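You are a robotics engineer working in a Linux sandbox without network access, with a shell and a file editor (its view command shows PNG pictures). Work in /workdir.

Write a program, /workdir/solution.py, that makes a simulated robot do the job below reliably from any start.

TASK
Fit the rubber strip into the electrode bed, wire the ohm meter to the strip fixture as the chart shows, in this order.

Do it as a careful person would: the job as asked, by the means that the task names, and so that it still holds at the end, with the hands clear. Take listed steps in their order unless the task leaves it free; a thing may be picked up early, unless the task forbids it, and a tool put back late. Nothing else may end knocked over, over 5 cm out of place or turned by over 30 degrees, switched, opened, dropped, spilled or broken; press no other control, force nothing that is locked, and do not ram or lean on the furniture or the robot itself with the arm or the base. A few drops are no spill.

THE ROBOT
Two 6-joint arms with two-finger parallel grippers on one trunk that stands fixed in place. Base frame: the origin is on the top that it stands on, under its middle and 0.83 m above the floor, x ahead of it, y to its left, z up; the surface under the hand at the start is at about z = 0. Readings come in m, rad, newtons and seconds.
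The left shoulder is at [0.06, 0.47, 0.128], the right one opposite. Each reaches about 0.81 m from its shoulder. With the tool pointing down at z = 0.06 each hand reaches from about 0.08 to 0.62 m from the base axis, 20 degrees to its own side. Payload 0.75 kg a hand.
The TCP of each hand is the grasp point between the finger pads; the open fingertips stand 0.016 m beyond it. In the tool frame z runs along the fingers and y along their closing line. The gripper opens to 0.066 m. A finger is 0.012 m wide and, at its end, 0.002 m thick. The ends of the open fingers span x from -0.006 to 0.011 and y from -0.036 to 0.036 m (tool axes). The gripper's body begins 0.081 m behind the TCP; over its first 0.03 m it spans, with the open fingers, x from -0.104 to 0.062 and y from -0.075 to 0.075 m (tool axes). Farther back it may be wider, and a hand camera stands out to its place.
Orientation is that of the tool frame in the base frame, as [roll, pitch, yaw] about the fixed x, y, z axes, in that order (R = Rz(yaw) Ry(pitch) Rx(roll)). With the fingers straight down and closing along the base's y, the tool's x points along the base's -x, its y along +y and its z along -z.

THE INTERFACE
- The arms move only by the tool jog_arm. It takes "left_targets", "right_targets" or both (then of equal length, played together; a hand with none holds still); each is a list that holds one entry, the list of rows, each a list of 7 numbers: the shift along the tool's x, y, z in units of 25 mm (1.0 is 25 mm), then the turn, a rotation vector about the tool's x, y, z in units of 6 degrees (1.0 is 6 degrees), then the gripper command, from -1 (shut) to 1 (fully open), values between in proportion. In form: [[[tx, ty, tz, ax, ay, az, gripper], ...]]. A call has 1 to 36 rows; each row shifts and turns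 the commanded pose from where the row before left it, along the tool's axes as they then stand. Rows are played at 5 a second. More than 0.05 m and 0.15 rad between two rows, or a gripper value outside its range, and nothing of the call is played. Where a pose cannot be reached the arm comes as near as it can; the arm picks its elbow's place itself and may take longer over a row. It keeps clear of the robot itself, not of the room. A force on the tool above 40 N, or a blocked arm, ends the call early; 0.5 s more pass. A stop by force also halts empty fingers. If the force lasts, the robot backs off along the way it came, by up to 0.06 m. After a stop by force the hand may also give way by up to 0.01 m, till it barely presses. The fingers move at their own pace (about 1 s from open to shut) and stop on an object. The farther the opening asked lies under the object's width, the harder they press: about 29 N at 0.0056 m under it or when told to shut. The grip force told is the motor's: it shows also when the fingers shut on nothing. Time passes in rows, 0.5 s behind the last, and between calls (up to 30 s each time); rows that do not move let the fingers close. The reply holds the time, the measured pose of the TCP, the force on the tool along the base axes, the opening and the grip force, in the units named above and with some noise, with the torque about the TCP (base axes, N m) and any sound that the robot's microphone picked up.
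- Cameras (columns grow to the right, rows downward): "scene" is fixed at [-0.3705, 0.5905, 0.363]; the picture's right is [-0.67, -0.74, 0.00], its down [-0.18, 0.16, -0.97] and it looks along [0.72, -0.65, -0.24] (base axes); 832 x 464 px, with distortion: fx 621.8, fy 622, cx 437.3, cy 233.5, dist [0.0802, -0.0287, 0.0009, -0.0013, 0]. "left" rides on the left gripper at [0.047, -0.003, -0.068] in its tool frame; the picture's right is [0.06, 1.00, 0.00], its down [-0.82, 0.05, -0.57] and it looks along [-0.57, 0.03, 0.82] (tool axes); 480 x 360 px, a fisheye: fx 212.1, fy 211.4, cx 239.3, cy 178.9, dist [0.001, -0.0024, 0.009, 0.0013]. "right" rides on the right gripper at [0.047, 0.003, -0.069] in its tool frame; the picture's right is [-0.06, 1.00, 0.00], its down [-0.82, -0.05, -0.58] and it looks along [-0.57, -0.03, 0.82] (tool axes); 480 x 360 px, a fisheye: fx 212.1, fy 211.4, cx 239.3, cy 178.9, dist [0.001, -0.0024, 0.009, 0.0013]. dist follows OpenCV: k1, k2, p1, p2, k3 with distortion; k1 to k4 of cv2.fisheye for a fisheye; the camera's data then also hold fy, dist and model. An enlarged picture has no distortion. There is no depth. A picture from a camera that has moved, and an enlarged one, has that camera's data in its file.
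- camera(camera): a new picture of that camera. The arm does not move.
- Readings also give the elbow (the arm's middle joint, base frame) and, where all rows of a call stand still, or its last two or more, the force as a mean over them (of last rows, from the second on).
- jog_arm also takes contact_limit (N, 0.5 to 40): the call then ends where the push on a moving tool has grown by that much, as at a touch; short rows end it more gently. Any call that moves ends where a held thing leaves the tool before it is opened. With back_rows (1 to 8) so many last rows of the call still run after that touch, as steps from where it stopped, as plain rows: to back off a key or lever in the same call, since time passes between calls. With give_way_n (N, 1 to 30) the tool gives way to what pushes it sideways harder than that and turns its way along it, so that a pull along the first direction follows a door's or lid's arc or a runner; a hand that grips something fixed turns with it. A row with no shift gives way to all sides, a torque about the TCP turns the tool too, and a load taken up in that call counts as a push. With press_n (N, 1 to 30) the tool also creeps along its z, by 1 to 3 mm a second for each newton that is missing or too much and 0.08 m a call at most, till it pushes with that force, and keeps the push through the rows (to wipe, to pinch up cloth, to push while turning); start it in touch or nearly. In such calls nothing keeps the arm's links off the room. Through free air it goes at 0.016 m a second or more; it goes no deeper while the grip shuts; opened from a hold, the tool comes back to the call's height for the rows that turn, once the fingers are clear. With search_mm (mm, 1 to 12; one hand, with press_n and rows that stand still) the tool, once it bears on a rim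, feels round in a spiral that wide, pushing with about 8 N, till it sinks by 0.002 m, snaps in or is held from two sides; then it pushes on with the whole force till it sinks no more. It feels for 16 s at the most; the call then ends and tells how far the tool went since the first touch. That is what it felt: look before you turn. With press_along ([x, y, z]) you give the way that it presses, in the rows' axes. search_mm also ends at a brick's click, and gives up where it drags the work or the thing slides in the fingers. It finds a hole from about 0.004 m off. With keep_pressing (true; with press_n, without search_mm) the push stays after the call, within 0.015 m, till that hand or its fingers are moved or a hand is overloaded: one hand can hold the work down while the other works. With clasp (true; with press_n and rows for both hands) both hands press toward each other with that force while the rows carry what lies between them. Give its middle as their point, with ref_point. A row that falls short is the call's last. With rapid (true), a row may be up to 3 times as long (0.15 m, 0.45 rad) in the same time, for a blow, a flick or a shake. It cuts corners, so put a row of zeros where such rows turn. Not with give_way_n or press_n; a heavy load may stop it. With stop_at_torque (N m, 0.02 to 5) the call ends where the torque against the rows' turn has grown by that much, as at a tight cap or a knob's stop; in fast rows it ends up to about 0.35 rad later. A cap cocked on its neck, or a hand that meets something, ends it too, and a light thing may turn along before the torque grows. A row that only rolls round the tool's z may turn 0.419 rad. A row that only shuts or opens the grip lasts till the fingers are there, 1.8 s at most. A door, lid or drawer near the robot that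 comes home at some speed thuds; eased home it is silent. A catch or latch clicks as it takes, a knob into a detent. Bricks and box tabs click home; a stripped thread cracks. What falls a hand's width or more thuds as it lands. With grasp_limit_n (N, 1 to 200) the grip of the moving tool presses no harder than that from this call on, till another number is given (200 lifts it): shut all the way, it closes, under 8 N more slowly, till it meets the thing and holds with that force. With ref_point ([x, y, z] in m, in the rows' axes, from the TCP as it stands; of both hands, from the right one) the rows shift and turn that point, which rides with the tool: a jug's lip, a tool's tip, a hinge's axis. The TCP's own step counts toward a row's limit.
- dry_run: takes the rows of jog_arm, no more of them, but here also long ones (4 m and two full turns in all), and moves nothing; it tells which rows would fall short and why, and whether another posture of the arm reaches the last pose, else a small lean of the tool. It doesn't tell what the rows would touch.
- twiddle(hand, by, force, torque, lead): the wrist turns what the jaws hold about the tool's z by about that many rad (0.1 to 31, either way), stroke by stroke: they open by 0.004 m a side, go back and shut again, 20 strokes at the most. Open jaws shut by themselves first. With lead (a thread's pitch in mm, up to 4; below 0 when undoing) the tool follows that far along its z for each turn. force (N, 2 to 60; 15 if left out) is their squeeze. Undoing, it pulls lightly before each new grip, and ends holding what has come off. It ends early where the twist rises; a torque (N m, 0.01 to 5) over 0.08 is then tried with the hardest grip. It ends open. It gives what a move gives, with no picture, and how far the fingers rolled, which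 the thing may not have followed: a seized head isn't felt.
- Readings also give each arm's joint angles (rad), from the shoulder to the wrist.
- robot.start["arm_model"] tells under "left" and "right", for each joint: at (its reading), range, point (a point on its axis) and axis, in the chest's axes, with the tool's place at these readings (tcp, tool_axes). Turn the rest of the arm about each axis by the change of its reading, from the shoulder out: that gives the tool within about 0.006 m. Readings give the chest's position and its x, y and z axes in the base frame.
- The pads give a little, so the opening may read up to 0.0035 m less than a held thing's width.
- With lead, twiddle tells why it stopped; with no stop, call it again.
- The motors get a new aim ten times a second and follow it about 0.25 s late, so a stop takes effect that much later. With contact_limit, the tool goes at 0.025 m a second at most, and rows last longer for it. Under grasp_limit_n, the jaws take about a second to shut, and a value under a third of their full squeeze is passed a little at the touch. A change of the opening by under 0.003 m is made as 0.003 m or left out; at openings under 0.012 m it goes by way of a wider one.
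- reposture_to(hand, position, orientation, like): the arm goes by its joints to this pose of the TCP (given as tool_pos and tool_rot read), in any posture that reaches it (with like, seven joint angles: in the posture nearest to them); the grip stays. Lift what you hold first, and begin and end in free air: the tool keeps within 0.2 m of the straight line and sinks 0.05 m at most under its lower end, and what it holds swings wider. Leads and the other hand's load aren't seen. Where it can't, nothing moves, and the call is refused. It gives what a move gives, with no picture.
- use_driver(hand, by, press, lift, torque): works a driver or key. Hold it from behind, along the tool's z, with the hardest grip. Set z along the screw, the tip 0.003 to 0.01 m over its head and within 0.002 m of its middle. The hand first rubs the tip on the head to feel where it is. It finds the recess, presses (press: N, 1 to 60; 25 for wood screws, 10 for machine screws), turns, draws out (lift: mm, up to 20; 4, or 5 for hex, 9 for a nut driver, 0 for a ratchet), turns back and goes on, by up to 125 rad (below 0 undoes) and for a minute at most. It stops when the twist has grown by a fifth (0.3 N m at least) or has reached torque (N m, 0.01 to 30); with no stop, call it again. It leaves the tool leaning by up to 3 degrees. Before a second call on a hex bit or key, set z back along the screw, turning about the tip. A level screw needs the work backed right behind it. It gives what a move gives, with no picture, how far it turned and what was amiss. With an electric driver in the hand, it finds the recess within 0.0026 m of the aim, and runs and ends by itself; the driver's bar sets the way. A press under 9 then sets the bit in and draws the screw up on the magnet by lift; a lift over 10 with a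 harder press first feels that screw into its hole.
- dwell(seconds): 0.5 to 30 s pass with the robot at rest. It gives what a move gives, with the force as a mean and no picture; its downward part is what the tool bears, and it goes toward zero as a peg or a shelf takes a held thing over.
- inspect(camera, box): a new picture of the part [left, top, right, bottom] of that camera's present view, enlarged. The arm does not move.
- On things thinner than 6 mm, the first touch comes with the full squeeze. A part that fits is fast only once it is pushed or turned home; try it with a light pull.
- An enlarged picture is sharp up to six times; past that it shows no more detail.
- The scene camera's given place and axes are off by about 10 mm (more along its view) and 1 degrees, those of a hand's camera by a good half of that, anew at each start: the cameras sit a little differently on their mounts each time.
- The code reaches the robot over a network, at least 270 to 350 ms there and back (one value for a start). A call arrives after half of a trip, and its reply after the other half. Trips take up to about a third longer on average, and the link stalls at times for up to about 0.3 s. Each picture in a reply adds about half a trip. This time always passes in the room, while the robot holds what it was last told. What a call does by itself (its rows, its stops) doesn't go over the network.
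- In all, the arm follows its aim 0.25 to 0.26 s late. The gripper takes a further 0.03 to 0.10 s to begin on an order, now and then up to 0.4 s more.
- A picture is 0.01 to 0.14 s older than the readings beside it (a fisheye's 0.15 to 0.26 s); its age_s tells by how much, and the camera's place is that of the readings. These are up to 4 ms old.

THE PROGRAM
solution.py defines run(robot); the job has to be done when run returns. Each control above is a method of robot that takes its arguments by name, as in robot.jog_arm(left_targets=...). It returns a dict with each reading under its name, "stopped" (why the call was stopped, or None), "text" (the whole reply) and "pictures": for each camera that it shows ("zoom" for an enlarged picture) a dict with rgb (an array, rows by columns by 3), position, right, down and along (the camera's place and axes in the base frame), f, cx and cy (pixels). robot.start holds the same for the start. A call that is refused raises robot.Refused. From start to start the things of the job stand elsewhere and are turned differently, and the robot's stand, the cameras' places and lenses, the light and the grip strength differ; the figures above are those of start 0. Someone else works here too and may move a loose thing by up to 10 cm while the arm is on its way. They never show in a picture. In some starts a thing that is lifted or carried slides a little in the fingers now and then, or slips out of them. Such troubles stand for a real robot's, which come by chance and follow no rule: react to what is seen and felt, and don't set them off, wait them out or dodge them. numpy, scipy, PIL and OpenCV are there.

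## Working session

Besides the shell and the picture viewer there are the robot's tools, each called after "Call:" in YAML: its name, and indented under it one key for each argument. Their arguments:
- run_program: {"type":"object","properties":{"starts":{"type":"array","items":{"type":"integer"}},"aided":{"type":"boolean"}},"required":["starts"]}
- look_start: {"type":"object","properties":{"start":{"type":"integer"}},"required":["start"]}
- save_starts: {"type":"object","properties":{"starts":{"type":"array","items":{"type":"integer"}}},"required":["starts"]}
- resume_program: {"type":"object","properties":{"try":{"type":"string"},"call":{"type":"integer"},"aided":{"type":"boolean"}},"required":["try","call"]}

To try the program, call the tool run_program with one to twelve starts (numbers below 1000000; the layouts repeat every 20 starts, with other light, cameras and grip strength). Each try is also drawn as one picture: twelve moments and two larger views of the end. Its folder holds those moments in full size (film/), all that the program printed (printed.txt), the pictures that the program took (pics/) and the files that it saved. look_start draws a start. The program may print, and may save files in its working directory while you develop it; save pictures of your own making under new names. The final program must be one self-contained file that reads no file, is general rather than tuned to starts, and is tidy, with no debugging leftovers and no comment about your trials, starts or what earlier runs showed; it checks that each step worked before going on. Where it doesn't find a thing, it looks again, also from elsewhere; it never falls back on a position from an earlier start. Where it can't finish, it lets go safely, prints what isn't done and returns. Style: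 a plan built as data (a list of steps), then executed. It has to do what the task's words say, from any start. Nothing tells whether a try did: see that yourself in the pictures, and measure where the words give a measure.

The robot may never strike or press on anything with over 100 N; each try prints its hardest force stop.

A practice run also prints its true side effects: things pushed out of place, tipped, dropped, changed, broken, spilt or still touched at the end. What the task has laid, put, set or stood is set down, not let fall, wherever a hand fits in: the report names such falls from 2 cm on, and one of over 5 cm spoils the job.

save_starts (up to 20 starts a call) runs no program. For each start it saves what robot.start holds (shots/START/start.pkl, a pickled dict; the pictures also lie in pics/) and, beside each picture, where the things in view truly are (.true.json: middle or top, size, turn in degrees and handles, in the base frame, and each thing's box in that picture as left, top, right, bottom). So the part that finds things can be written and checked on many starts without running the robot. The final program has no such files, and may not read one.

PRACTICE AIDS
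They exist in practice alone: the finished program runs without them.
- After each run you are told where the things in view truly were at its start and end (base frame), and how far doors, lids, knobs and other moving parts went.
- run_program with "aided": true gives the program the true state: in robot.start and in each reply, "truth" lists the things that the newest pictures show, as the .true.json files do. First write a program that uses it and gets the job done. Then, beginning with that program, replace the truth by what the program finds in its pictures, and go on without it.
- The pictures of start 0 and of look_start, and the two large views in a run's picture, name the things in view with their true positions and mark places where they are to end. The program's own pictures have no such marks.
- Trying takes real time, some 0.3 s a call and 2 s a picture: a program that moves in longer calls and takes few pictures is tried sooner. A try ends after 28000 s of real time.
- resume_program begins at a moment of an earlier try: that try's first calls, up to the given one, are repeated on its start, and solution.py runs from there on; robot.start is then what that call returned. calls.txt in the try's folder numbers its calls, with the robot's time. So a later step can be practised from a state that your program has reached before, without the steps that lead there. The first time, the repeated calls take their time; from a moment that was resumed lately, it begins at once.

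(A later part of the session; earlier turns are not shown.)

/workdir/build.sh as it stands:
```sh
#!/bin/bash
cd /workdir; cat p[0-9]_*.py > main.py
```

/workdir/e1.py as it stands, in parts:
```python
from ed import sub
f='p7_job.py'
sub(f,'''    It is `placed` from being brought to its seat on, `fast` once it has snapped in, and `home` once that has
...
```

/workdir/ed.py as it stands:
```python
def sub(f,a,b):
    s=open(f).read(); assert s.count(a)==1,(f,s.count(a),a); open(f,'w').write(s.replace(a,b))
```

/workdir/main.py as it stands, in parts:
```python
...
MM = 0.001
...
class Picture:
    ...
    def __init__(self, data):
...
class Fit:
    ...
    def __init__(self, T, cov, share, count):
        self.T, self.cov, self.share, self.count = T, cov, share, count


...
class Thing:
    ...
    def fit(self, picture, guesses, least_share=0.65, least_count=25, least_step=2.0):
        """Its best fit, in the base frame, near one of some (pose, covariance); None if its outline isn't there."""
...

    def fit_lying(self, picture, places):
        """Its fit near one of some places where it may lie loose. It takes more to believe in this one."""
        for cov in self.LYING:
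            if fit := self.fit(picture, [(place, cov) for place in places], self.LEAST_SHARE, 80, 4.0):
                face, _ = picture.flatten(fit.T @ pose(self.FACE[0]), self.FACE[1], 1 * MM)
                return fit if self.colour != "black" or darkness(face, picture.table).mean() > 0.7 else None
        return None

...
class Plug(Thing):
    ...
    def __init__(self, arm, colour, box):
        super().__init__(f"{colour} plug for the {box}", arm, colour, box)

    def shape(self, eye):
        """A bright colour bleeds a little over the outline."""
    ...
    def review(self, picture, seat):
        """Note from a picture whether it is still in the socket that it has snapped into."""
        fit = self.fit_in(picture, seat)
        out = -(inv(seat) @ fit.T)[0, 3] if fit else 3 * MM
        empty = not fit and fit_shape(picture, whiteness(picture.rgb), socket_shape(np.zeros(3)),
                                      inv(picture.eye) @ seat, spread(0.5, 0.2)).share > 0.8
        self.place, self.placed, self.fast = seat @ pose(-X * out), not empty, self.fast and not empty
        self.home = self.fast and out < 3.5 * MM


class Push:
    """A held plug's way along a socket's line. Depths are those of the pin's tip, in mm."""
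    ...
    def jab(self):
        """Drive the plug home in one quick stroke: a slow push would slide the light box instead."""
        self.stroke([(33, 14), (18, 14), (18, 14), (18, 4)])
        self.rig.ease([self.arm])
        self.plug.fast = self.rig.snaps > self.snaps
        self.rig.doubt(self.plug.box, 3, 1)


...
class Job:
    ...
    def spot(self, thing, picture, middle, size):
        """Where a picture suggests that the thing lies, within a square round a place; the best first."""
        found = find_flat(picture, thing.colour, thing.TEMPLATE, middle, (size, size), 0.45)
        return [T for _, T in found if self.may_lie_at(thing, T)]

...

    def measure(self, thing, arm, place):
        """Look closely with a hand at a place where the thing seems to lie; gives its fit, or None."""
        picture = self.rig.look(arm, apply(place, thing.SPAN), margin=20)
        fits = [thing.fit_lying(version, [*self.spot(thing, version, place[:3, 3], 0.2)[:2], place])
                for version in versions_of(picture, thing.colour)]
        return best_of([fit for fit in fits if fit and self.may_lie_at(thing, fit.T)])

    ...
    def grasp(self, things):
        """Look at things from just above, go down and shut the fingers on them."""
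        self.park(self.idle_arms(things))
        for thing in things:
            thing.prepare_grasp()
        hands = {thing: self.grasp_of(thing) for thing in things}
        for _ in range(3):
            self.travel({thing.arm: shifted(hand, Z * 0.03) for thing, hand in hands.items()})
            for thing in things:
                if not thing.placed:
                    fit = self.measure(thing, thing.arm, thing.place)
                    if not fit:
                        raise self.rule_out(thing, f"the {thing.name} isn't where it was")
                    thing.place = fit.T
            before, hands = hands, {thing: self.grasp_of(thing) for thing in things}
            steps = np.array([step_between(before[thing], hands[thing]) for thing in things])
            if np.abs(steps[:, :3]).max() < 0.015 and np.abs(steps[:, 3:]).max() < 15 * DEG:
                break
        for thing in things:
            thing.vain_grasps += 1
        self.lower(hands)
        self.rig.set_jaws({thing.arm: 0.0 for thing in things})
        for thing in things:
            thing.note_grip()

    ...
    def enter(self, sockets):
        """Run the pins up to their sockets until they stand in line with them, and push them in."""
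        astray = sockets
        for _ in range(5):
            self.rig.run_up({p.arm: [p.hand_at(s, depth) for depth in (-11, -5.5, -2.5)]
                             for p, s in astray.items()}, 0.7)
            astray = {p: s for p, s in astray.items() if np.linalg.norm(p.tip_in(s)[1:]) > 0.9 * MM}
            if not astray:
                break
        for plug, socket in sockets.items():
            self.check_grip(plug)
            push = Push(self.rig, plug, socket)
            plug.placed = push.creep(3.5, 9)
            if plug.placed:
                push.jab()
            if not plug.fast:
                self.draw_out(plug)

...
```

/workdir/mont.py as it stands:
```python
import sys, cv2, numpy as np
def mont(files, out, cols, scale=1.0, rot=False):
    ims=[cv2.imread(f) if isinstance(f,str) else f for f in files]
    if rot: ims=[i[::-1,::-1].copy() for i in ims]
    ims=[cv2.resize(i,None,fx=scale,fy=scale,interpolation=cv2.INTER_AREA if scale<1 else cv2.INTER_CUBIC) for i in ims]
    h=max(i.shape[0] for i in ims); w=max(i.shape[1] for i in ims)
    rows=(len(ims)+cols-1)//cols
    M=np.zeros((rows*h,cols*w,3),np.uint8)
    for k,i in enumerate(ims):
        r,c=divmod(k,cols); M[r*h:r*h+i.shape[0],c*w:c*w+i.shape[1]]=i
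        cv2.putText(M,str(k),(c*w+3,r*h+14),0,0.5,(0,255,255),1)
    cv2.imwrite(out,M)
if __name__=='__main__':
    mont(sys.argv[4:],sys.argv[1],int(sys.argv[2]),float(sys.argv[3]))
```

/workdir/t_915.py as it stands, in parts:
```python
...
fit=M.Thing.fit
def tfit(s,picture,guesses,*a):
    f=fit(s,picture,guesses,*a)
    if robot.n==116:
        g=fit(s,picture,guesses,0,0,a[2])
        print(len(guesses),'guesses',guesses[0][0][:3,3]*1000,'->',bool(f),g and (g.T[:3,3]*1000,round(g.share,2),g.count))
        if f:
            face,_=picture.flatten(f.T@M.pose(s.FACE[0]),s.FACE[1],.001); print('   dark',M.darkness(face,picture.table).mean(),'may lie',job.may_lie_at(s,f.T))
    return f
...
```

```bash
cd /workdir && cat > /tmp/e.py <<'EOF'
import sys; sys.path.insert(0,'/workdir')
from ed import sub
f='p7_job.py'
sub(f,'''    def fit_lying(self, picture, places):
        """Its fit near one of some places where it may lie loose. It takes more to believe in this one."""
        for cov in self.LYING:
            if fit := self.fit(picture, [(place, cov) for place in places], self.LEAST_SHARE, 80, 4.0):
''','''    def fit_lying(self, picture, places, seen_there=False):
        """Its fit near one of some places where it may lie loose. It takes more to believe in a first sighting."""
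        shares = [self.LEAST_SHARE, 0.68] if seen_there else [self.LEAST_SHARE]
        for least_share, cov in product(shares, self.LYING):
            if fit := self.fit(picture, [(place, cov) for place in places], least_share, 80, 4.0):
''')
sub(f,'''    def measure(self, thing, arm, place):''','''    def measure(self, thing, arm, place, seen_there=False):''')
sub(f,'''[*self.spot(thing, version, place[:3, 3], 0.2)[:2], place])''','''[*self.spot(thing, version, place[:3, 3], 0.2)[:2], place], seen_there)''')
sub(f,'''self.measure(thing, thing.arm, thing.place)''','''self.measure(thing, thing.arm, thing.place, seen_there=True)''')
sub(f,'''        super().__init__(f"{colour} plug for the {box}", arm, colour, box)
''','''        super().__init__(f"{colour} plug for the {box}", arm, colour, box)
        self.heard = False  # to snap in
''')
sub(f,'''        """Note from a picture whether it is still in the socket that it has snapped into."""''',
'''        """Note from a picture whether it is right in its socket. With no snap to go by, it has to look flush."""''')
sub(f,'''        self.home = self.fast and out < 3.5 * MM
''','''        self.home = self.fast and out < (3.5 if self.heard or self.home else 1.2) * MM
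''')
sub(f,'''        self.plug.fast = self.rig.snaps > self.snaps
''','''        self.plug.fast = self.plug.heard = self.rig.snaps > self.snaps
''')
sub(f,'''        if plug.placed:
            plug.placed = plug.fast = not Push(''','''        plug.heard = False
        if plug.placed:
            plug.placed = plug.fast = not Push(''')
EOF
python3 /tmp/e.py && ./build.sh && python3 t_unused.py; awk 'length>120' main.py; diff bak/10/solution.py main.py; sed -i 's/def tfit(s,picture,guesses,\*a)/def tfit(s,picture,guesses,*a)/' t_915.py; timeout 400 python3 t_915.py
```

```text
unused def run
undefined set()
long [] lines 1768
974,977c974,978
<     def fit_lying(self, picture, places):
<         """Its fit near one of some places where it may lie loose. It takes more to believe in this one."""
<         for cov in self.LYING:
<             if fit := self.fit(picture, [(place, cov) for place in places], self.LEAST_SHARE, 80, 4.0):
---
>     def fit_lying(self, picture, places, seen_there=False):
>         """Its fit near one of some places where it may lie loose. It takes more to believe in a first sighting."""
>         shares = [self.LEAST_SHARE, 0.68] if seen_there else [self.LEAST_SHARE]
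>         for least_share, cov in product(shares, self.LYING):
>             if fit := self.fit(picture, [(place, cov) for place in places], least_share, 80, 4.0):
1040a1042
>         self.heard = False  # to snap in
1079c1081
<         """Note from a picture whether it is still in the socket that it has snapped into."""
---
>         """Note from a picture whether it is right in its socket. With no snap to go by, it has to look flush."""
1085c1087
<         self.home = self.fast and out < 3.5 * MM
---
>         self.home = self.fast and out < (3.5 if self.heard or self.home else 1.2) * MM
1131c1133
<         self.plug.fast = self.rig.snaps > self.snaps
---
>         self.plug.fast = self.plug.heard = self.rig.snaps > self.snaps
1378c1380
<     def measure(self, thing, arm, place):
---
>     def measure(self, thing, arm, place, seen_there=False):
1381c1383
<         fits = [thing.fit_lying(version, [*self.spot(thing, version, place[:3, 3], 0.2)[:2], place])
---
>         fits = [thing.fit_lying(version, [*self.spot(thing, version, place[:3, 3], 0.2)[:2], place], seen_there)
1466c1468
<                     fit = self.measure(thing, thing.arm, thing.place)
---
>                     fit = self.measure(thing, thing.arm, thing.place, seen_there=True)
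1731a1734
>         plug.heard = False
3 guesses [262.  282.3  12.6] -> False (array([261.3, 278.5,  13.4]), np.float64(0.76), 93)
3 guesses [262.  282.3  12.6] -> False (array([261.3, 278.5,  13.4]), np.float64(0.76), 93)
3 guesses [262.  282.3  12.6] -> True (array([261.3, 278.5,  13.4]), np.float64(0.76), 93)
   dark 1.0 may lie True
3 guesses [263.5 285.3  12.6] -> False (array([261.3, 278.6,  13.4]), np.float64(0.76), 94)
3 guesses [263.5 285.3  12.6] -> False (array([261.3, 278.6,  13.3]), np.float64(0.76), 93)
3 guesses [263.5 285.3  12.6] -> True (array([261.3, 278.6,  13.4]), np.float64(0.76), 94)
   dark 1.0 may lie True
```

```bash
cd /workdir && mkdir -p bak/11 && cp p[1-7]_*.py bak/11/ && cp main.py solution.py && cp solution.py bak/11/ && md5sum solution.py
```

```text
9adbeb82bbd47fb86aac4c81f1c24080  solution.py
```

Call:
run_program:
  starts: [1000,1001,1002,1003,1004,1005,1006,1007,1008,1009,1010,1011]

```text
start 1000: the program ran to its end; ended at 414 s after 256 calls; force stops 0; side effects: none; picture: runs/042_start1000/film.png
truly, at the start (base frame, m): rubber strip middle [0.389, -0.297, 0.019], turned -96.0 degrees; electrode bed top [0.387, -0.06, 0.067], turned -90.0 degrees; blue lead middle [0.146, 0.066, 0.011]; blue plug middle [0.165, 0.304, 0.014], turned -5.0 degrees; blue plug middle [0.127, -0.172, 0.014], turned -5.0 degrees; red lead middle [0.178, 0.064, 0.011]; red plug middle [0.197, 0.302, 0.014], turned -5.0 degrees; red plug middle [0.159, -0.175, 0.014], turned -5.0 degrees; green lead middle [0.21, 0.061, 0.011]; green plug middle [0.228, 0.299, 0.014], turned -5.0 degrees; green plug middle [0.191, -0.177, 0.014], turned -5.0 degrees; black lead middle [0.242, 0.059, 0.011]; black plug middle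 [0.26, 0.297, 0.014], turned -5.0 degrees; black plug middle [0.223, -0.18, 0.014], turned -5.0 degrees; yellow lead middle [0.273, 0.056, 0.011]; yellow plug middle [0.292, 0.294, 0.014], turned -5.0 degrees
truly, at the end (base frame, m): rubber strip middle [0.387, -0.059, 0.07], turned -91.0 degrees; electrode bed top [0.388, -0.059, 0.067], turned -91.0 degrees; blue lead middle [0.218, 0.035, 0.022]; blue plug middle [0.342, 0.128, 0.032], turned -89.0 degrees; blue plug middle [0.342, -0.059, 0.032], turned 89.0 degrees; red lead middle [0.223, 0.113, 0.02]; red plug middle [0.342, 0.224, 0.032], turned -90.0 degrees; red plug middle [0.343, 0.005, 0.032], turned 89.0 degrees; green lead middle [0.233, 0.018, 0.02]; green plug middle [0.342, 0.16, 0.032], turned -90.0 degrees; green plug middle [0.342, -0.123, 0.032], turned 89.0 degrees; black lead middle [0.226, 0.013, 0.017]; black plug middle [0.342, 0.096, 0.032], turned -90.0 degrees; black plug middle [0.342, -0.091, 0.032], turned 89.0 degrees; yellow lead middle [0.23, 0.066, 0.018]; yellow plug middle [0.342, 0.192, 0.032], turned -90.0 degrees
The strip is in its bed and all five leads are plugged in.

start 1001: the program ran to its end; ended at 440 s after 265 calls; force stops 0; side effects: none; picture: runs/042_start1001/film.png
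truly, at the start (base frame, m): rubber strip middle [0.321, -0.347, 0.019], turned -102.0 degrees; electrode bed top [0.337, -0.11, 0.067], turned -90.0 degrees; blue lead middle [0.114, 0.076, 0.011]; blue plug middle [0.133, 0.315, 0.014], turned -5.0 degrees; blue plug middle [0.095, -0.162, 0.014], turned -5.0 degrees; red lead middle [0.146, 0.074, 0.011]; red plug middle [0.165, 0.312, 0.014], turned -5.0 degrees; red plug middle [0.127, -0.164, 0.014], turned -5.0 degrees; green lead middle [0.178, 0.071, 0.011]; green plug middle [0.197, 0.31, 0.014], turned -5.0 degrees; green plug middle [0.159, -0.167, 0.014], turned -5.0 degrees; black lead middle [0.21, 0.069, 0.011]; black plug middle [0.229, 0.307, 0.014], turned -5.0 degrees; black plug middle [0.191, -0.17, 0.014], turned -5.0 degrees; yellow lead middle [0.242, 0.066, 0.011]; yellow plug middle [0.261, 0.304, 0.014], turned -5.0 degrees
truly, at the end (base frame, m): rubber strip middle [0.339, -0.109, 0.07], turned -90.0 degrees; electrode bed top [0.338, -0.11, 0.067], turned -90.0 degrees; blue lead middle [0.17, -0.02, 0.02]; blue plug middle [0.293, 0.078, 0.032], turned -90.0 degrees; blue plug middle [0.292, -0.11, 0.032], turned 90.0 degrees; red lead middle [0.174, 0.062, 0.019]; red plug middle [0.292, 0.174, 0.032], turned -90.0 degrees; red plug middle [0.292, -0.046, 0.032], turned 90.0 degrees; green lead middle [0.185, -0.035, 0.018]; green plug middle [0.293, 0.11, 0.032], turned -90.0 degrees; green plug middle [0.292, -0.174, 0.032], turned 90.0 degrees; black lead middle [0.202, -0.008, 0.017]; black plug middle [0.293, 0.046, 0.032], turned -90.0 degrees; black plug middle [0.292, -0.142, 0.032], turned 90.0 degrees; yellow lead middle [0.246, 0.026, 0.018]; yellow plug middle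 [0.293, 0.142, 0.032], turned -90.0 degrees
The strip is in its bed and all five leads are plugged in.

start 1002: the program ran to its end; ended at 420 s after 245 calls; force stops 0; side effects: none; picture: runs/042_start1002/film.png
truly, at the start (base frame, m): rubber strip middle [0.401, -0.288, 0.019], turned -85.0 degrees; electrode bed top [0.387, -0.11, 0.067], turned -90.0 degrees; blue lead middle [0.145, 0.021, 0.011]; blue plug middle [0.11, 0.257, 0.014], turned 8.0 degrees; blue plug middle [0.18, -0.215, 0.014], turned 8.0 degrees; red lead middle [0.177, 0.026, 0.011]; red plug middle [0.141, 0.262, 0.014], turned 8.0 degrees; red plug middle [0.212, -0.211, 0.014], turned 8.0 degrees; green lead middle [0.208, 0.03, 0.011]; green plug middle [0.173, 0.267, 0.014], turned 8.0 degrees; green plug middle [0.243, -0.206, 0.014], turned 8.0 degrees; black lead middle [0.24, 0.035, 0.011]; black plug middle [0.205, 0.271, 0.014], turned 8.0 degrees; black plug middle [0.275, -0.201, 0.014], turned 8.0 degrees; yellow lead middle [0.271, 0.04, 0.011]; yellow plug middle [0.236, 0.276, 0.014], turned 8.0 degrees
truly, at the end (base frame, m): rubber strip middle [0.388, -0.109, 0.07], turned -90.0 degrees; electrode bed top [0.388, -0.11, 0.067], turned -90.0 degrees; blue lead middle [0.219, -0.012, 0.022]; blue plug middle [0.342, 0.077, 0.032], turned -90.0 degrees; blue plug middle [0.342, -0.11, 0.032], turned 90.0 degrees; red lead middle [0.223, 0.063, 0.02]; red plug middle [0.342, 0.174, 0.032], turned -90.0 degrees; red plug middle [0.342, -0.046, 0.032], turned 90.0 degrees; green lead middle [0.233, -0.027, 0.021]; green plug middle [0.342, 0.11, 0.032], turned -90.0 degrees; green plug middle [0.342, -0.174, 0.032], turned 89.0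 degrees; black lead middle [0.234, -0.019, 0.019]; black plug middle [0.342, 0.046, 0.032], turned -90.0 degrees; black plug middle [0.342, -0.142, 0.032], turned 90.0 degrees; yellow lead middle [0.233, 0.014, 0.021]; yellow plug middle [0.342, 0.142, 0.032], turned -90.0 degrees
The strip is in its bed and all five leads are plugged in.

start 1003: the program ran to its end; ended at 487 s after 279 calls; force stops 0; side effects: none; picture: runs/042_start1003/film.png
truly, at the start (base frame, m): rubber strip middle [0.354, -0.198, 0.019], turned -76.0 degrees; electrode bed top [0.338, -0.012, 0.067], turned -90.0 degrees; blue lead middle [0.12, -0.01, 0.011]; blue plug middle [0.135, 0.229, 0.014], turned -4.0 degrees; blue plug middle [0.105, -0.248, 0.014], turned -4.0 degrees; red lead middle [0.152, -0.012, 0.011]; red plug middle [0.167, 0.227, 0.014], turned -4.0 degrees; red plug middle [0.137, -0.25, 0.014], turned -4.0 degrees; green lead middle [0.184, -0.014, 0.011]; green plug middle [0.199, 0.225, 0.014], turned -4.0 degrees; green plug middle [0.169, -0.253, 0.014], turned -4.0 degrees; black lead middle [0.216, -0.016, 0.011]; black plug middle [0.231, 0.223, 0.014], turned -4.0 degrees; black plug middle [0.201, -0.255, 0.014], turned -4.0 degrees; yellow lead middle [0.248, -0.018, 0.011]; yellow plug middle [0.263, 0.22, 0.014], turned -4.0 degrees
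truly, at the end (base frame, m): rubber strip middle [0.338, -0.011, 0.07], turned -90.0 degrees; electrode bed top [0.339, -0.012, 0.067], turned -90.0 degrees; blue lead middle [0.173, 0.075, 0.026]; blue plug middle [0.292, 0.177, 0.032], turned -89.0 degrees; blue plug middle [0.293, -0.012, 0.032], turned 90.0 degrees; red lead middle [0.173, 0.157, 0.02]; red plug middle [0.292, 0.273, 0.032], turned -89.0 degrees; red plug middle [0.293, 0.052, 0.032], turned 90.0 degrees; green lead middle [0.185, 0.068, 0.018]; green plug middle [0.292, 0.209, 0.032], turned -89.0 degrees; green plug middle [0.293, -0.076, 0.032], turned 90.0 degrees; black lead middle [0.18, 0.053, 0.021]; black plug middle [0.293, 0.145, 0.032], turned -90.0 degrees; black plug middle [0.293, -0.044, 0.032], turned 90.0 degrees; yellow lead middle [0.218, 0.079, 0.019]; yellow plug middle [0.292, 0.241, 0.032], turned -89.0 degrees
The strip is in its bed and all five leads are plugged in.

start 1004: the program ran to its end; ended at 458 s after 277 calls; force stops 0; side effects: none; picture: runs/042_start1004/film.png
truly, at the start (base frame, m): rubber strip middle [0.41, -0.258, 0.019], turned -86.0 degrees; electrode bed top [0.387, -0.06, 0.067], turned -90.0 degrees; blue lead middle [0.164, -0.033, 0.011]; blue plug middle [0.148, 0.206, 0.014], turned 4.0 degrees; blue plug middle [0.179, -0.271, 0.014], turned 4.0 degrees; red lead middle [0.196, -0.031, 0.011]; red plug middle [0.18, 0.208, 0.014], turned 4.0 degrees; red plug middle [0.211, -0.269, 0.014], turned 4.0 degrees; green lead middle [0.228, -0.028, 0.011]; green plug middle [0.212, 0.21, 0.014], turned 4.0 degrees; green plug middle [0.243, -0.267, 0.014], turned 4.0 degrees; black lead middle [0.26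, -0.026, 0.011]; black plug middle [0.244, 0.212, 0.014], turned 4.0 degrees; black plug middle [0.275, -0.265, 0.014], turned 4.0 degrees; yellow lead middle [0.292, -0.024, 0.011]; yellow plug middle [0.276, 0.214, 0.014], turned 4.0 degrees
truly, at the end (base frame, m): rubber strip middle [0.388, -0.059, 0.07], turned -90.0 degrees; electrode bed top [0.388, -0.06, 0.067], turned -90.0 degrees; blue lead middle [0.219, 0.03, 0.023]; blue plug middle [0.342, 0.128, 0.032], turned -90.0 degrees; blue plug middle [0.342, -0.06, 0.032], turned 90.0 degrees; red lead middle [0.223, 0.113, 0.019]; red plug middle [0.342, 0.224, 0.032], turned -90.0 degrees; red plug middle [0.342, 0.004, 0.032], turned 90.0 degrees; green lead middle [0.234, 0.027, 0.022]; green plug middle [0.342, 0.16, 0.032], turned -90.0 degrees; green plug middle [0.342, -0.124, 0.032], turned 90.0 degrees; black lead middle [0.221, 0.009, 0.019]; black plug middle [0.341, 0.096, 0.032], turned -90.0 degrees; black plug middle [0.342, -0.092, 0.032], turned 90.0 degrees; yellow lead middle [0.25, 0.043, 0.018]; yellow plug middle [0.342, 0.192, 0.032], turned -90.0 degrees
The strip is in its bed and all five leads are plugged in.

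start 1005: the program ran to its end; ended at 758 s after 439 calls; force stops 0; side effects: none; picture: runs/042_start1005/film.png
truly, at the start (base frame, m): rubber strip middle [0.396, -0.38, 0.019], turned -99.0 degrees; electrode bed top [0.387, -0.16, 0.067], turned -90.0 degrees; blue lead middle [0.159, 0.027, 0.011]; blue plug middle [0.172, 0.266, 0.014], turned -3.0 degrees; blue plug middle [0.146, -0.211, 0.014], turned -3.0 degrees; red lead middle [0.191, 0.025, 0.011]; red plug middle [0.204, 0.264, 0.014], turned -3.0 degrees; red plug middle [0.178, -0.213, 0.014], turned -3.0 degrees; green lead middle [0.223, 0.024, 0.011]; green plug middle [0.236, 0.262, 0.014], turned -3.0 degrees; green plug middle [0.209, -0.215, 0.014], turned -3.0 degrees; black lead middle [0.255, 0.022, 0.011]; black plug middle [0.268, 0.26, 0.014], turned -3.0 degrees; black plug middle [0.241, -0.217, 0.014], turned -3.0 degrees; yellow lead middle [0.287, 0.02, 0.011]; yellow plug middle [0.3, 0.259, 0.014], turned -3.0 degrees
truly, at the end (base frame, m): rubber strip middle [0.403, -0.158, 0.07], turned -96.0 degrees; electrode bed top [0.403, -0.159, 0.067], turned -96.0 degrees; blue lead middle [0.226, -0.064, 0.021]; blue plug middle [0.343, 0.027, 0.032], turned -89.0 degrees; blue plug middle [0.357, -0.154, 0.032], turned 84.0 degrees; red lead middle [0.232, 0.015, 0.02]; red plug middle [0.342, 0.123, 0.032], turned -89.0 degrees; red plug middle [0.363, -0.09, 0.032], turned 84.0 degrees; green lead middle [0.236, -0.08, 0.02]; green plug middle [0.342, 0.059, 0.032], turned -89.0 degrees; green plug middle [0.35, -0.217, 0.032], turned 84.0 degrees; black lead middle [0.226, -0.095, 0.017]; black plug middle [0.343, -0.005, 0.032],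 turned -90.0 degrees; black plug middle [0.354, -0.186, 0.032], turned 84.0 degrees; yellow lead middle [0.296, -0.021, 0.018]; yellow plug middle [0.342, 0.091, 0.032], turned -90.0 degrees
Setback: the black plug for the meter doesn't go home
Setback: the red plug for the fixture doesn't go home
Setback: the red plug for the fixture doesn't go home
The strip is in its bed and all five leads are plugged in.

start 1006: the program ran to its end; ended at 438 s after 251 calls; force stops 0; side effects: none; picture: runs/042_start1006/film.png
truly, at the start (base frame, m): rubber strip middle [0.39, -0.401, 0.019], turned -113.0 degrees; electrode bed top [0.387, -0.16, 0.067], turned -90.0 degrees; blue lead middle [0.145, 0.016, 0.011]; blue plug middle [0.153, 0.255, 0.014], turned -2.0 degrees; blue plug middle [0.137, -0.222, 0.014], turned -2.0 degrees; red lead middle [0.177, 0.015, 0.011]; red plug middle [0.185, 0.254, 0.014], turned -2.0 degrees; red plug middle [0.169, -0.224, 0.014], turned -2.0 degrees; green lead middle [0.209, 0.014, 0.011]; green plug middle [0.217, 0.253, 0.014], turned -2.0 degrees; green plug middle [0.201, -0.225, 0.014], turned -2.0 degrees; black lead middle [0.241, 0.013, 0.011]; black plug middle [0.249, 0.252, 0.014], turned -2.0 degrees; black plug middle [0.233, -0.226, 0.014], turned -2.0 degrees; yellow lead middle [0.273, 0.012, 0.011]; yellow plug middle [0.281, 0.251, 0.014], turned -2.0 degrees
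truly, at the end (base frame, m): rubber strip middle [0.387, -0.159, 0.07], turned -90.0 degrees; electrode bed top [0.388, -0.16, 0.067], turned -90.0 degrees; blue lead middle [0.218, -0.067, 0.022]; blue plug middle [0.342, 0.028, 0.032], turned -90.0 degrees; blue plug middle [0.342, -0.16, 0.032], turned 90.0 degrees; red lead middle [0.223, 0.012, 0.02]; red plug middle [0.342, 0.124, 0.032], turned -90.0 degrees; red plug middle [0.342, -0.096, 0.032], turned 90.0 degrees; green lead middle [0.234, -0.083, 0.022]; green plug middle [0.342, 0.06, 0.032], turned -90.0 degrees; green plug middle [0.342, -0.224, 0.032], turned 90.0 degrees; black lead middle [0.219, -0.101, 0.018]; black plug middle [0.342, -0.004, 0.032], turned -90.0 degrees; black plug middle [0.342, -0.192, 0.032], turned 90.0 degrees; yellow lead middle [0.232, -0.036, 0.018]; yellow plug middle [0.341, 0.092, 0.032], turned -90.0 degrees
The strip is in its bed and all five leads are plugged in.

start 1007: the program ran to its end; ended at 566 s after 325 calls; force stops 0; side effects: none; picture: runs/042_start1007/film.png
truly, at the start (base frame, m): rubber strip middle [0.376, -0.401, 0.019], turned -117.0 degrees; electrode bed top [0.386, -0.157, 0.067], turned -89.0 degrees; blue lead middle [0.173, 0.038, 0.011]; blue plug middle [0.162, 0.277, 0.014], turned 3.0 degrees; blue plug middle [0.183, -0.201, 0.014], turned 2.0 degrees; red lead middle [0.204, 0.039, 0.011]; red plug middle [0.194, 0.278, 0.014], turned 3.0 degrees; red plug middle [0.215, -0.199, 0.014], turned 2.0 degrees; green lead middle [0.236, 0.041, 0.011]; green plug middle [0.226, 0.28, 0.014], turned 3.0 degrees; green plug middle [0.247, -0.198, 0.014], turned 2.0 degrees; black lead middle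 [0.268, 0.042, 0.011]; black plug middle [0.258, 0.281, 0.014], turned 3.0 degrees; black plug middle [0.279, -0.197, 0.014], turned 2.0 degrees; yellow lead middle [0.3, 0.044, 0.011]; yellow plug middle [0.29, 0.282, 0.014], turned 3.0 degrees
truly, at the end (base frame, m): rubber strip middle [0.388, -0.158, 0.07], turned -90.0 degrees; electrode bed top [0.388, -0.157, 0.067], turned -90.0 degrees; blue lead middle [0.219, -0.068, 0.02]; blue plug middle [0.342, 0.028, 0.032], turned -90.0 degrees; blue plug middle [0.342, -0.157, 0.032], turned 91.0 degrees; red lead middle [0.231, -0.013, 0.019]; red plug middle [0.342, 0.124, 0.032], turned -90.0 degrees; red plug middle [0.342, -0.093, 0.032], turned 91.0 degrees; green lead middle [0.242, -0.071, 0.017]; green plug middle [0.342, 0.06, 0.032], turned -90.0 degrees; green plug middle [0.343, -0.221, 0.032], turned 90.0 degrees; black lead middle [0.261, -0.046, 0.018]; black plug middle [0.342, -0.004, 0.032], turned -90.0 degrees; black plug middle [0.343, -0.189, 0.032], turned 90.0 degrees; yellow lead middle [0.295, -0.019, 0.019]; yellow plug middle [0.342, 0.092, 0.032], turned -90.0 degrees
Setback: not right home: blue plug for the meter
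The strip is in its bed and all five leads are plugged in.

start 1008: the program ran to its end; ended at 591 s after 327 calls; force stops 0; side effects: none; picture: runs/042_start1008/film.png
truly, at the start (base frame, m): rubber strip middle [0.384, -0.254, 0.019], turned -103.0 degrees; electrode bed top [0.387, -0.06, 0.067], turned -90.0 degrees; blue lead middle [0.142, 0.06, 0.011]; blue plug middle [0.157, 0.299, 0.014], turned -4.0 degrees; blue plug middle [0.127, -0.178, 0.014], turned -4.0 degrees; red lead middle [0.174, 0.058, 0.011]; red plug middle [0.189, 0.297, 0.014], turned -4.0 degrees; red plug middle [0.159, -0.18, 0.014], turned -4.0 degrees; green lead middle [0.206, 0.056, 0.011]; green plug middle [0.221, 0.295, 0.014], turned -4.0 degrees; green plug middle [0.191, -0.182, 0.014], turned -4.0 degrees; black lead middle [0.238, 0.054, 0.011]; black plug middle [0.253, 0.293, 0.014], turned -4.0 degrees; black plug middle [0.223, -0.184, 0.014], turned -4.0 degrees; yellow lead middle [0.27, 0.052, 0.011]; yellow plug middle [0.285, 0.291, 0.014], turned -4.0 degrees
truly, at the end (base frame, m): rubber strip middle [0.387, -0.059, 0.07], turned -90.0 degrees; electrode bed top [0.388, -0.06, 0.067], turned -90.0 degrees; blue lead middle [0.219, 0.034, 0.022]; blue plug middle [0.342, 0.128, 0.032], turned -90.0 degrees; blue plug middle [0.342, -0.06, 0.032], turned 89.0 degrees; red lead middle [0.223, 0.113, 0.02]; red plug middle [0.342, 0.224, 0.032], turned -90.0 degrees; red plug middle [0.342, 0.004, 0.032], turned 90.0 degrees; green lead middle [0.234, 0.017, 0.02]; green plug middle [0.342, 0.16, 0.032], turned -90.0 degrees; green plug middle [0.342, -0.124, 0.032], turned 90.0 degrees; black lead middle [0.226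, 0.014, 0.018]; black plug middle [0.342, 0.096, 0.032], turned -90.0 degrees; black plug middle [0.342, -0.092, 0.032], turned 90.0 degrees; yellow lead middle [0.231, 0.064, 0.019]; yellow plug middle [0.342, 0.192, 0.032], turned -90.0 degrees
Setback: the black plug for the fixture doesn't go home
The strip is in its bed and all five leads are plugged in.

start 1009: the program ran to its end; ended at 454 s after 265 calls; force stops 0; side effects: none; picture: runs/042_start1009/film.png
truly, at the start (base frame, m): rubber strip middle [0.407, -0.245, 0.019], turned -102.0 degrees; electrode bed top [0.387, -0.06, 0.067], turned -90.0 degrees; blue lead middle [0.159, 0.014, 0.011]; blue plug middle [0.184, 0.251, 0.014], turned -6.0 degrees; blue plug middle [0.133, -0.224, 0.014], turned -6.0 degrees; red lead middle [0.191, 0.01, 0.011]; red plug middle [0.216, 0.248, 0.014], turned -6.0 degrees; red plug middle [0.165, -0.228, 0.014], turned -6.0 degrees; green lead middle [0.222, 0.007, 0.011]; green plug middle [0.248, 0.244, 0.014], turned -6.0 degrees; green plug middle [0.197, -0.231, 0.014], turned -6.0 degrees; black lead middle [0.254, 0.003, 0.011]; black plug middle [0.28, 0.241, 0.014], turned -6.0 degrees; black plug middle [0.229, -0.234, 0.014], turned -6.0 degrees; yellow lead middle [0.286, 0.0, 0.011]; yellow plug middle [0.312, 0.238, 0.014], turned -6.0 degrees
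truly, at the end (base frame, m): rubber strip middle [0.389, -0.058, 0.07], turned -91.0 degrees; electrode bed top [0.39, -0.059, 0.067], turned -91.0 degrees; blue lead middle [0.219, 0.034, 0.021]; blue plug middle [0.342, 0.128, 0.032], turned -90.0 degrees; blue plug middle [0.344, -0.058, 0.032], turned 89.0 degrees; red lead middle [0.224, 0.113, 0.019]; red plug middle [0.342, 0.224, 0.032], turned -90.0 degrees; red plug middle [0.345, 0.006, 0.032], turned 89.0 degrees; green lead middle [0.234, 0.018, 0.02]; green plug middle [0.342, 0.16, 0.032], turned -90.0 degrees; green plug middle [0.343, -0.122, 0.032], turned 89.0 degrees; black lead middle [0.221, -0.005, 0.017]; black plug middle [0.342, 0.096, 0.032], turned -90.0 degrees; black plug middle [0.343, -0.09, 0.032], turned 89.0 degrees; yellow lead middle [0.303, 0.06, 0.017]; yellow plug middle [0.342, 0.192, 0.032], turned -90.0 degrees
The strip is in its bed and all five leads are plugged in.

start 1010: the program ran to its end; ended at 425 s after 253 calls; force stops 0; side effects: none; picture: runs/042_start1010/film.png
truly, at the start (base frame, m): rubber strip middle [0.409, -0.277, 0.019], turned -80.0 degrees; electrode bed top [0.387, -0.06, 0.067], turned -90.0 degrees; blue lead middle [0.149, 0.059, 0.011]; blue plug middle [0.138, 0.297, 0.014], turned 3.0 degrees; blue plug middle [0.159, -0.18, 0.014], turned 3.0 degrees; red lead middle [0.18, 0.06, 0.011]; red plug middle [0.169, 0.299, 0.014], turned 3.0 degrees; red plug middle [0.191, -0.179, 0.014], turned 3.0 degrees; green lead middle [0.212, 0.062, 0.011]; green plug middle [0.201, 0.3, 0.014], turned 3.0 degrees; green plug middle [0.223, -0.177, 0.014], turned 3.0 degrees; black lead middle [0.244, 0.063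, 0.011]; black plug middle [0.233, 0.302, 0.014], turned 3.0 degrees; black plug middle [0.255, -0.176, 0.014], turned 3.0 degrees; yellow lead middle [0.276, 0.064, 0.011]; yellow plug middle [0.265, 0.303, 0.014], turned 3.0 degrees
truly, at the end (base frame, m): rubber strip middle [0.387, -0.059, 0.07], turned -90.0 degrees; electrode bed top [0.388, -0.06, 0.067], turned -90.0 degrees; blue lead middle [0.218, 0.032, 0.023]; blue plug middle [0.342, 0.128, 0.032], turned -90.0 degrees; blue plug middle [0.342, -0.06, 0.032], turned 90.0 degrees; red lead middle [0.223, 0.112, 0.02]; red plug middle [0.342, 0.224, 0.032], turned -90.0 degrees; red plug middle [0.342, 0.004, 0.032], turned 90.0 degrees; green lead middle [0.233, 0.016, 0.022]; green plug middle [0.342, 0.16, 0.032], turned -90.0 degrees; green plug middle [0.342, -0.124, 0.032], turned 90.0 degrees; black lead middle [0.228, 0.003, 0.018]; black plug middle [0.342, 0.096, 0.032], turned -90.0 degrees; black plug middle [0.342, -0.092, 0.032], turned 90.0 degrees; yellow lead middle [0.229, 0.065, 0.018]; yellow plug middle [0.342, 0.192, 0.032], turned -90.0 degrees
The strip is in its bed and all five leads are plugged in.

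start 1011: the program ran to its end; ended at 423 s after 249 calls; force stops 0; side effects: none; picture: runs/042_start1011/film.png
truly, at the start (base frame, m): rubber strip middle [0.329, -0.271, 0.019], turned -100.0 degrees; electrode bed top [0.337, -0.06, 0.067], turned -90.0 degrees; blue lead middle [0.101, -0.031, 0.011]; blue plug middle [0.111, 0.208, 0.014], turned -2.0 degrees; blue plug middle [0.09, -0.27, 0.014], turned -3.0 degrees; red lead middle [0.132, -0.032, 0.011]; red plug middle [0.143, 0.206, 0.014], turned -2.0 degrees; red plug middle [0.122, -0.271, 0.014], turned -3.0 degrees; green lead middle [0.164, -0.034, 0.011]; green plug middle [0.175, 0.205, 0.014], turned -2.0 degrees; green plug middle [0.154, -0.273, 0.014], turned -3.0 degrees; black lead middle [0.196, -0.035, 0.011]; black plug middle [0.207, 0.204, 0.014], turned -2.0 degrees; black plug middle [0.186, -0.274, 0.014], turned -3.0 degrees; yellow lead middle [0.228, -0.037, 0.011]; yellow plug middle [0.239, 0.202, 0.014], turned -2.0 degrees
truly, at the end (base frame, m): rubber strip middle [0.336, -0.059, 0.07], turned -90.0 degrees; electrode bed top [0.338, -0.06, 0.067], turned -90.0 degrees; blue lead middle [0.169, 0.029, 0.022]; blue plug middle [0.292, 0.127, 0.032], turned -90.0 degrees; blue plug middle [0.292, -0.06, 0.032], turned 90.0 degrees; red lead middle [0.172, 0.112, 0.021]; red plug middle [0.292, 0.223, 0.032], turned -89.0 degrees; red plug middle [0.292, 0.004, 0.032], turned 90.0 degrees; green lead middle [0.184, 0.022, 0.023]; green plug middle [0.292, 0.159, 0.032], turned -90.0 degrees; green plug middle [0.292, -0.124, 0.032], turned 90.0 degrees; black lead middle [0.175, 0.02, 0.019]; black plug middle [0.292, 0.096, 0.032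], turned -90.0 degrees; black plug middle [0.292, -0.092, 0.032], turned 90.0 degrees; yellow lead middle [0.183, 0.055, 0.018]; yellow plug middle [0.292, 0.191, 0.032], turned -90.0 degrees
The strip is in its bed and all five leads are plugged in.
```

```bash
cd /workdir && cat lastpics.py; python3 lastpics.py 042 v/x42.png
```

```text
"""lastpics.py RUNPREFIX OUT : the last enlarged picture of each try, upright"""
import sys,glob,cv2,numpy as np
from mont import mont
ims=[]
for d in sorted(glob.glob(f'runs/{sys.argv[1]}_*')):
    f=sorted(glob.glob(d+'/pics/*_zoom.png'))[-1]; print(d[5:],f.split('/')[-1],end='; ')
    ims.append(np.ascontiguousarray(cv2.imread(f)[::-1,::-1]))
mont(ims,sys.argv[2],4,0.62)
042_start1000 295_zoom.png; 042_start1001 303_zoom.png; 042_start1002 283_zoom.png; 042_start1003 319_zoom.png; 042_start1004 317_zoom.png; 042_start1005 489_zoom.png; 042_start1006 290_zoom.png; 042_start1007 369_zoom.png; 042_start1008 371_zoom.png; 042_start1009 304_zoom.png; 042_start1010 291_zoom.png; 042_start1011 287_zoom.png; 
```

View /workdir/v/x42.png

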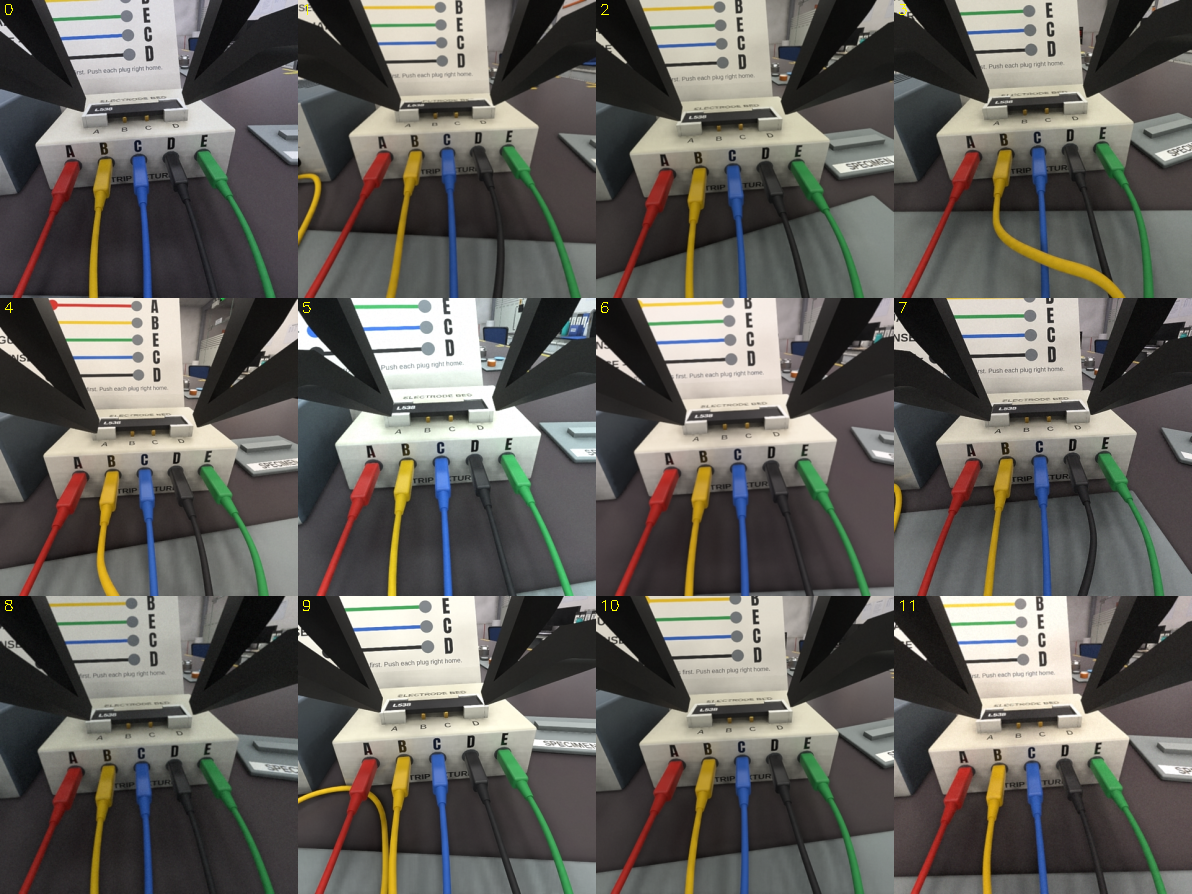

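```bash
cd /workdir && ls runs/042_start1005; head -c 1500 runs/042_start1005/calls.txt; wc runs/042_start1005/calls.txt; cat replay.py; cat relog.py; cat rec_tail.txt
```

```text
calls.txt
film
film.png
pics
printed.txt
solution.py
1 3.1 s jog_arm
2 3.4 s inspect
3 4.0 s camera
4 7.9 s inspect
5 8.5 s camera
6 14.7 s jog_arm
7 15.0 s inspect
8 15.6 s inspect
9 18.5 s jog_arm
10 18.8 s inspect
11 19.4 s inspect
12 23.2 s jog_arm
13 23.5 s inspect
14 24.1 s inspect
15 27.1 s jog_arm
16 27.4 s inspect
17 28.0 s inspect
18 31.1 s jog_arm
19 31.4 s inspect
20 32.0 s inspect
21 35.4 s jog_arm
22 35.6 s inspect
23 36.1 s inspect
24 36.9 s inspect
25 40.4 s jog_arm
26 40.7 s camera
27 41.7 s inspect
28 42.8 s inspect
29 43.8 s inspect
30 48.1 s jog_arm
31 53.2 s jog_arm
32 53.5 s inspect
33 56.2 s jog_arm
34 58.8 s jog_arm
35 60.8 s jog_arm
36 62.6 s jog_arm
37 62.9 s inspect
38 66.6 s jog_arm
39 66.9 s inspect
40 69.1 s jog_arm
41 69.4 s inspect
42 72.4 s jog_arm
43 75.0 s jog_arm
44 77.6 s jog_arm
45 81.5 s jog_arm
46 82.9 s jog_arm
47 84.3 s jog_arm
48 85.5 s jog_arm
49 87.3 s jog_arm
50 88.9 s jog_arm
51 95.4 s jog_arm
52 95.7 s inspect
53 99.2 s jog_arm
54 99.5 s camera
55 99.9 s camera
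56 100.5 s inspect
57 101.3 s inspect
58 102.0 s inspect
59 102.9 s inspect
60 103.7 s inspect
61 104.3 s inspect
62 105.2 s inspect
63 106.0 s inspect
64 106.6 s inspect
65 107.5 s inspect
66 108.1 s inspect
67 108.8 s inspect
68 110.0 s inspect
69 110.9 s inspect
70 111.8 s inspect
71 113.5 s inspect
72 115.5 s inspect
73 116.1 s inspect
74 116.7 s inspect
75 117.6 s inspect
76 118.3 s inspect
77 118.9 s inspect
78 119.8 s inspect
79 120.5 s inspect
80 121.2 s inspect
81 122.0 s inspect
82 122.7 s inspect
83 123.3 s inspe 439 1756 8596 runs/042_start1005/calls.txt
"""replay a recorded run offline (replies in recorded order), stop when `until(job,n)` or calls run out"""
import numpy as np, cv2, pickle, main as M
from dev import calls
np.set_printoptions(precision=2,suppress=True,linewidth=200)
class End(BaseException): pass
class Replay:
    class Refused(Exception): pass
    def __init__(s,run,upto=None):
        s.c=calls(run); s.start=s.c[0][2]; s.n=0; s.upto=upto or len(s.c)-1; s.truth=s.start.get('truth')
    def __getattr__(s,name):
        def call(**k):
            if s.n>=s.upto: raise End()
            n,kk,r=s.c[s.n+1]
            if n!=name: print('replay diverged at',s.n+1,n,name); raise End()
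            s.n+=1; s.truth=r.get('truth',s.truth); return r
        return call
def replay(run,upto=None,patch=None):
    robot=Replay(run,upto); job=M.Job(robot)
    if patch: patch(job)
    try:
        for _,step,*a in M.PLAN: step(job,*a)
    except (End,M.Trouble) as e: pass
    return job,robot
def checkpoints(run,method,which,tag=None):
    """pickle the job just before the k-th calls of a method -> ck/<run>_<method><k>.pkl"""
    import os; os.makedirs('ck',exist_ok=True); count=[0]
    robot=Replay(run); job=M.Job(robot); f=getattr(job,method)
    def g(*a):
        k=count[0]; count[0]+=1
        if k in which:
            rig=job.rig; r=rig.robot; rig.robot=None
            pickle.dump(({n:v for n,v in job.__dict__.items() if not callable(v)},dict(args=a),robot.n),open(f'ck/{run}_{method}{k}.pkl','wb')); rig.robot=r
            print(f'ck/{run}_{method}{k}.pkl call',robot.n,[getattr(x,'name',x) for y in a for x in (y if isinstance(y,(list,dict,set)) else [y])],flush=True)
            if k==max(which): raise End()
        return f(*a)
    setattr(job,method,g)
    try:
        for _,step,*a in M.PLAN: step(job,*a)
    except (End,M.Trouble): pass
"""relog.py RUN : replay a recorded run under dbg to make log.txt and fits/ in its folder"""
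import sys, os; sys.path.insert(0,'/workdir')
import dbg, dev
from replay import Replay, End
run=sys.argv[1]; robot=Replay(run); os.chdir('/workdir/runs/'+run)
def init(s,r): s._r=r; s.start=r.start; s.Refused=r.Refused; s.f=open('/dev/null','wb')
dev.Rec.__init__=init
try: dbg.whole(robot)
except End: pass


_run = run


def run(robot):
    import pickle

    class Rec:
        def __init__(s):
            s.start, s.Refused, s.f = robot.start, robot.Refused, open("calls.pkl", "wb")
            pickle.dump(("start", {}, robot.start), s.f)

        def __getattr__(s, n):
            def call(**k):
                r = getattr(robot, n)(**k)
                pickle.dump((n, k, r), s.f)
                s.f.flush()
                return r
            return call
    _run(Rec())
```

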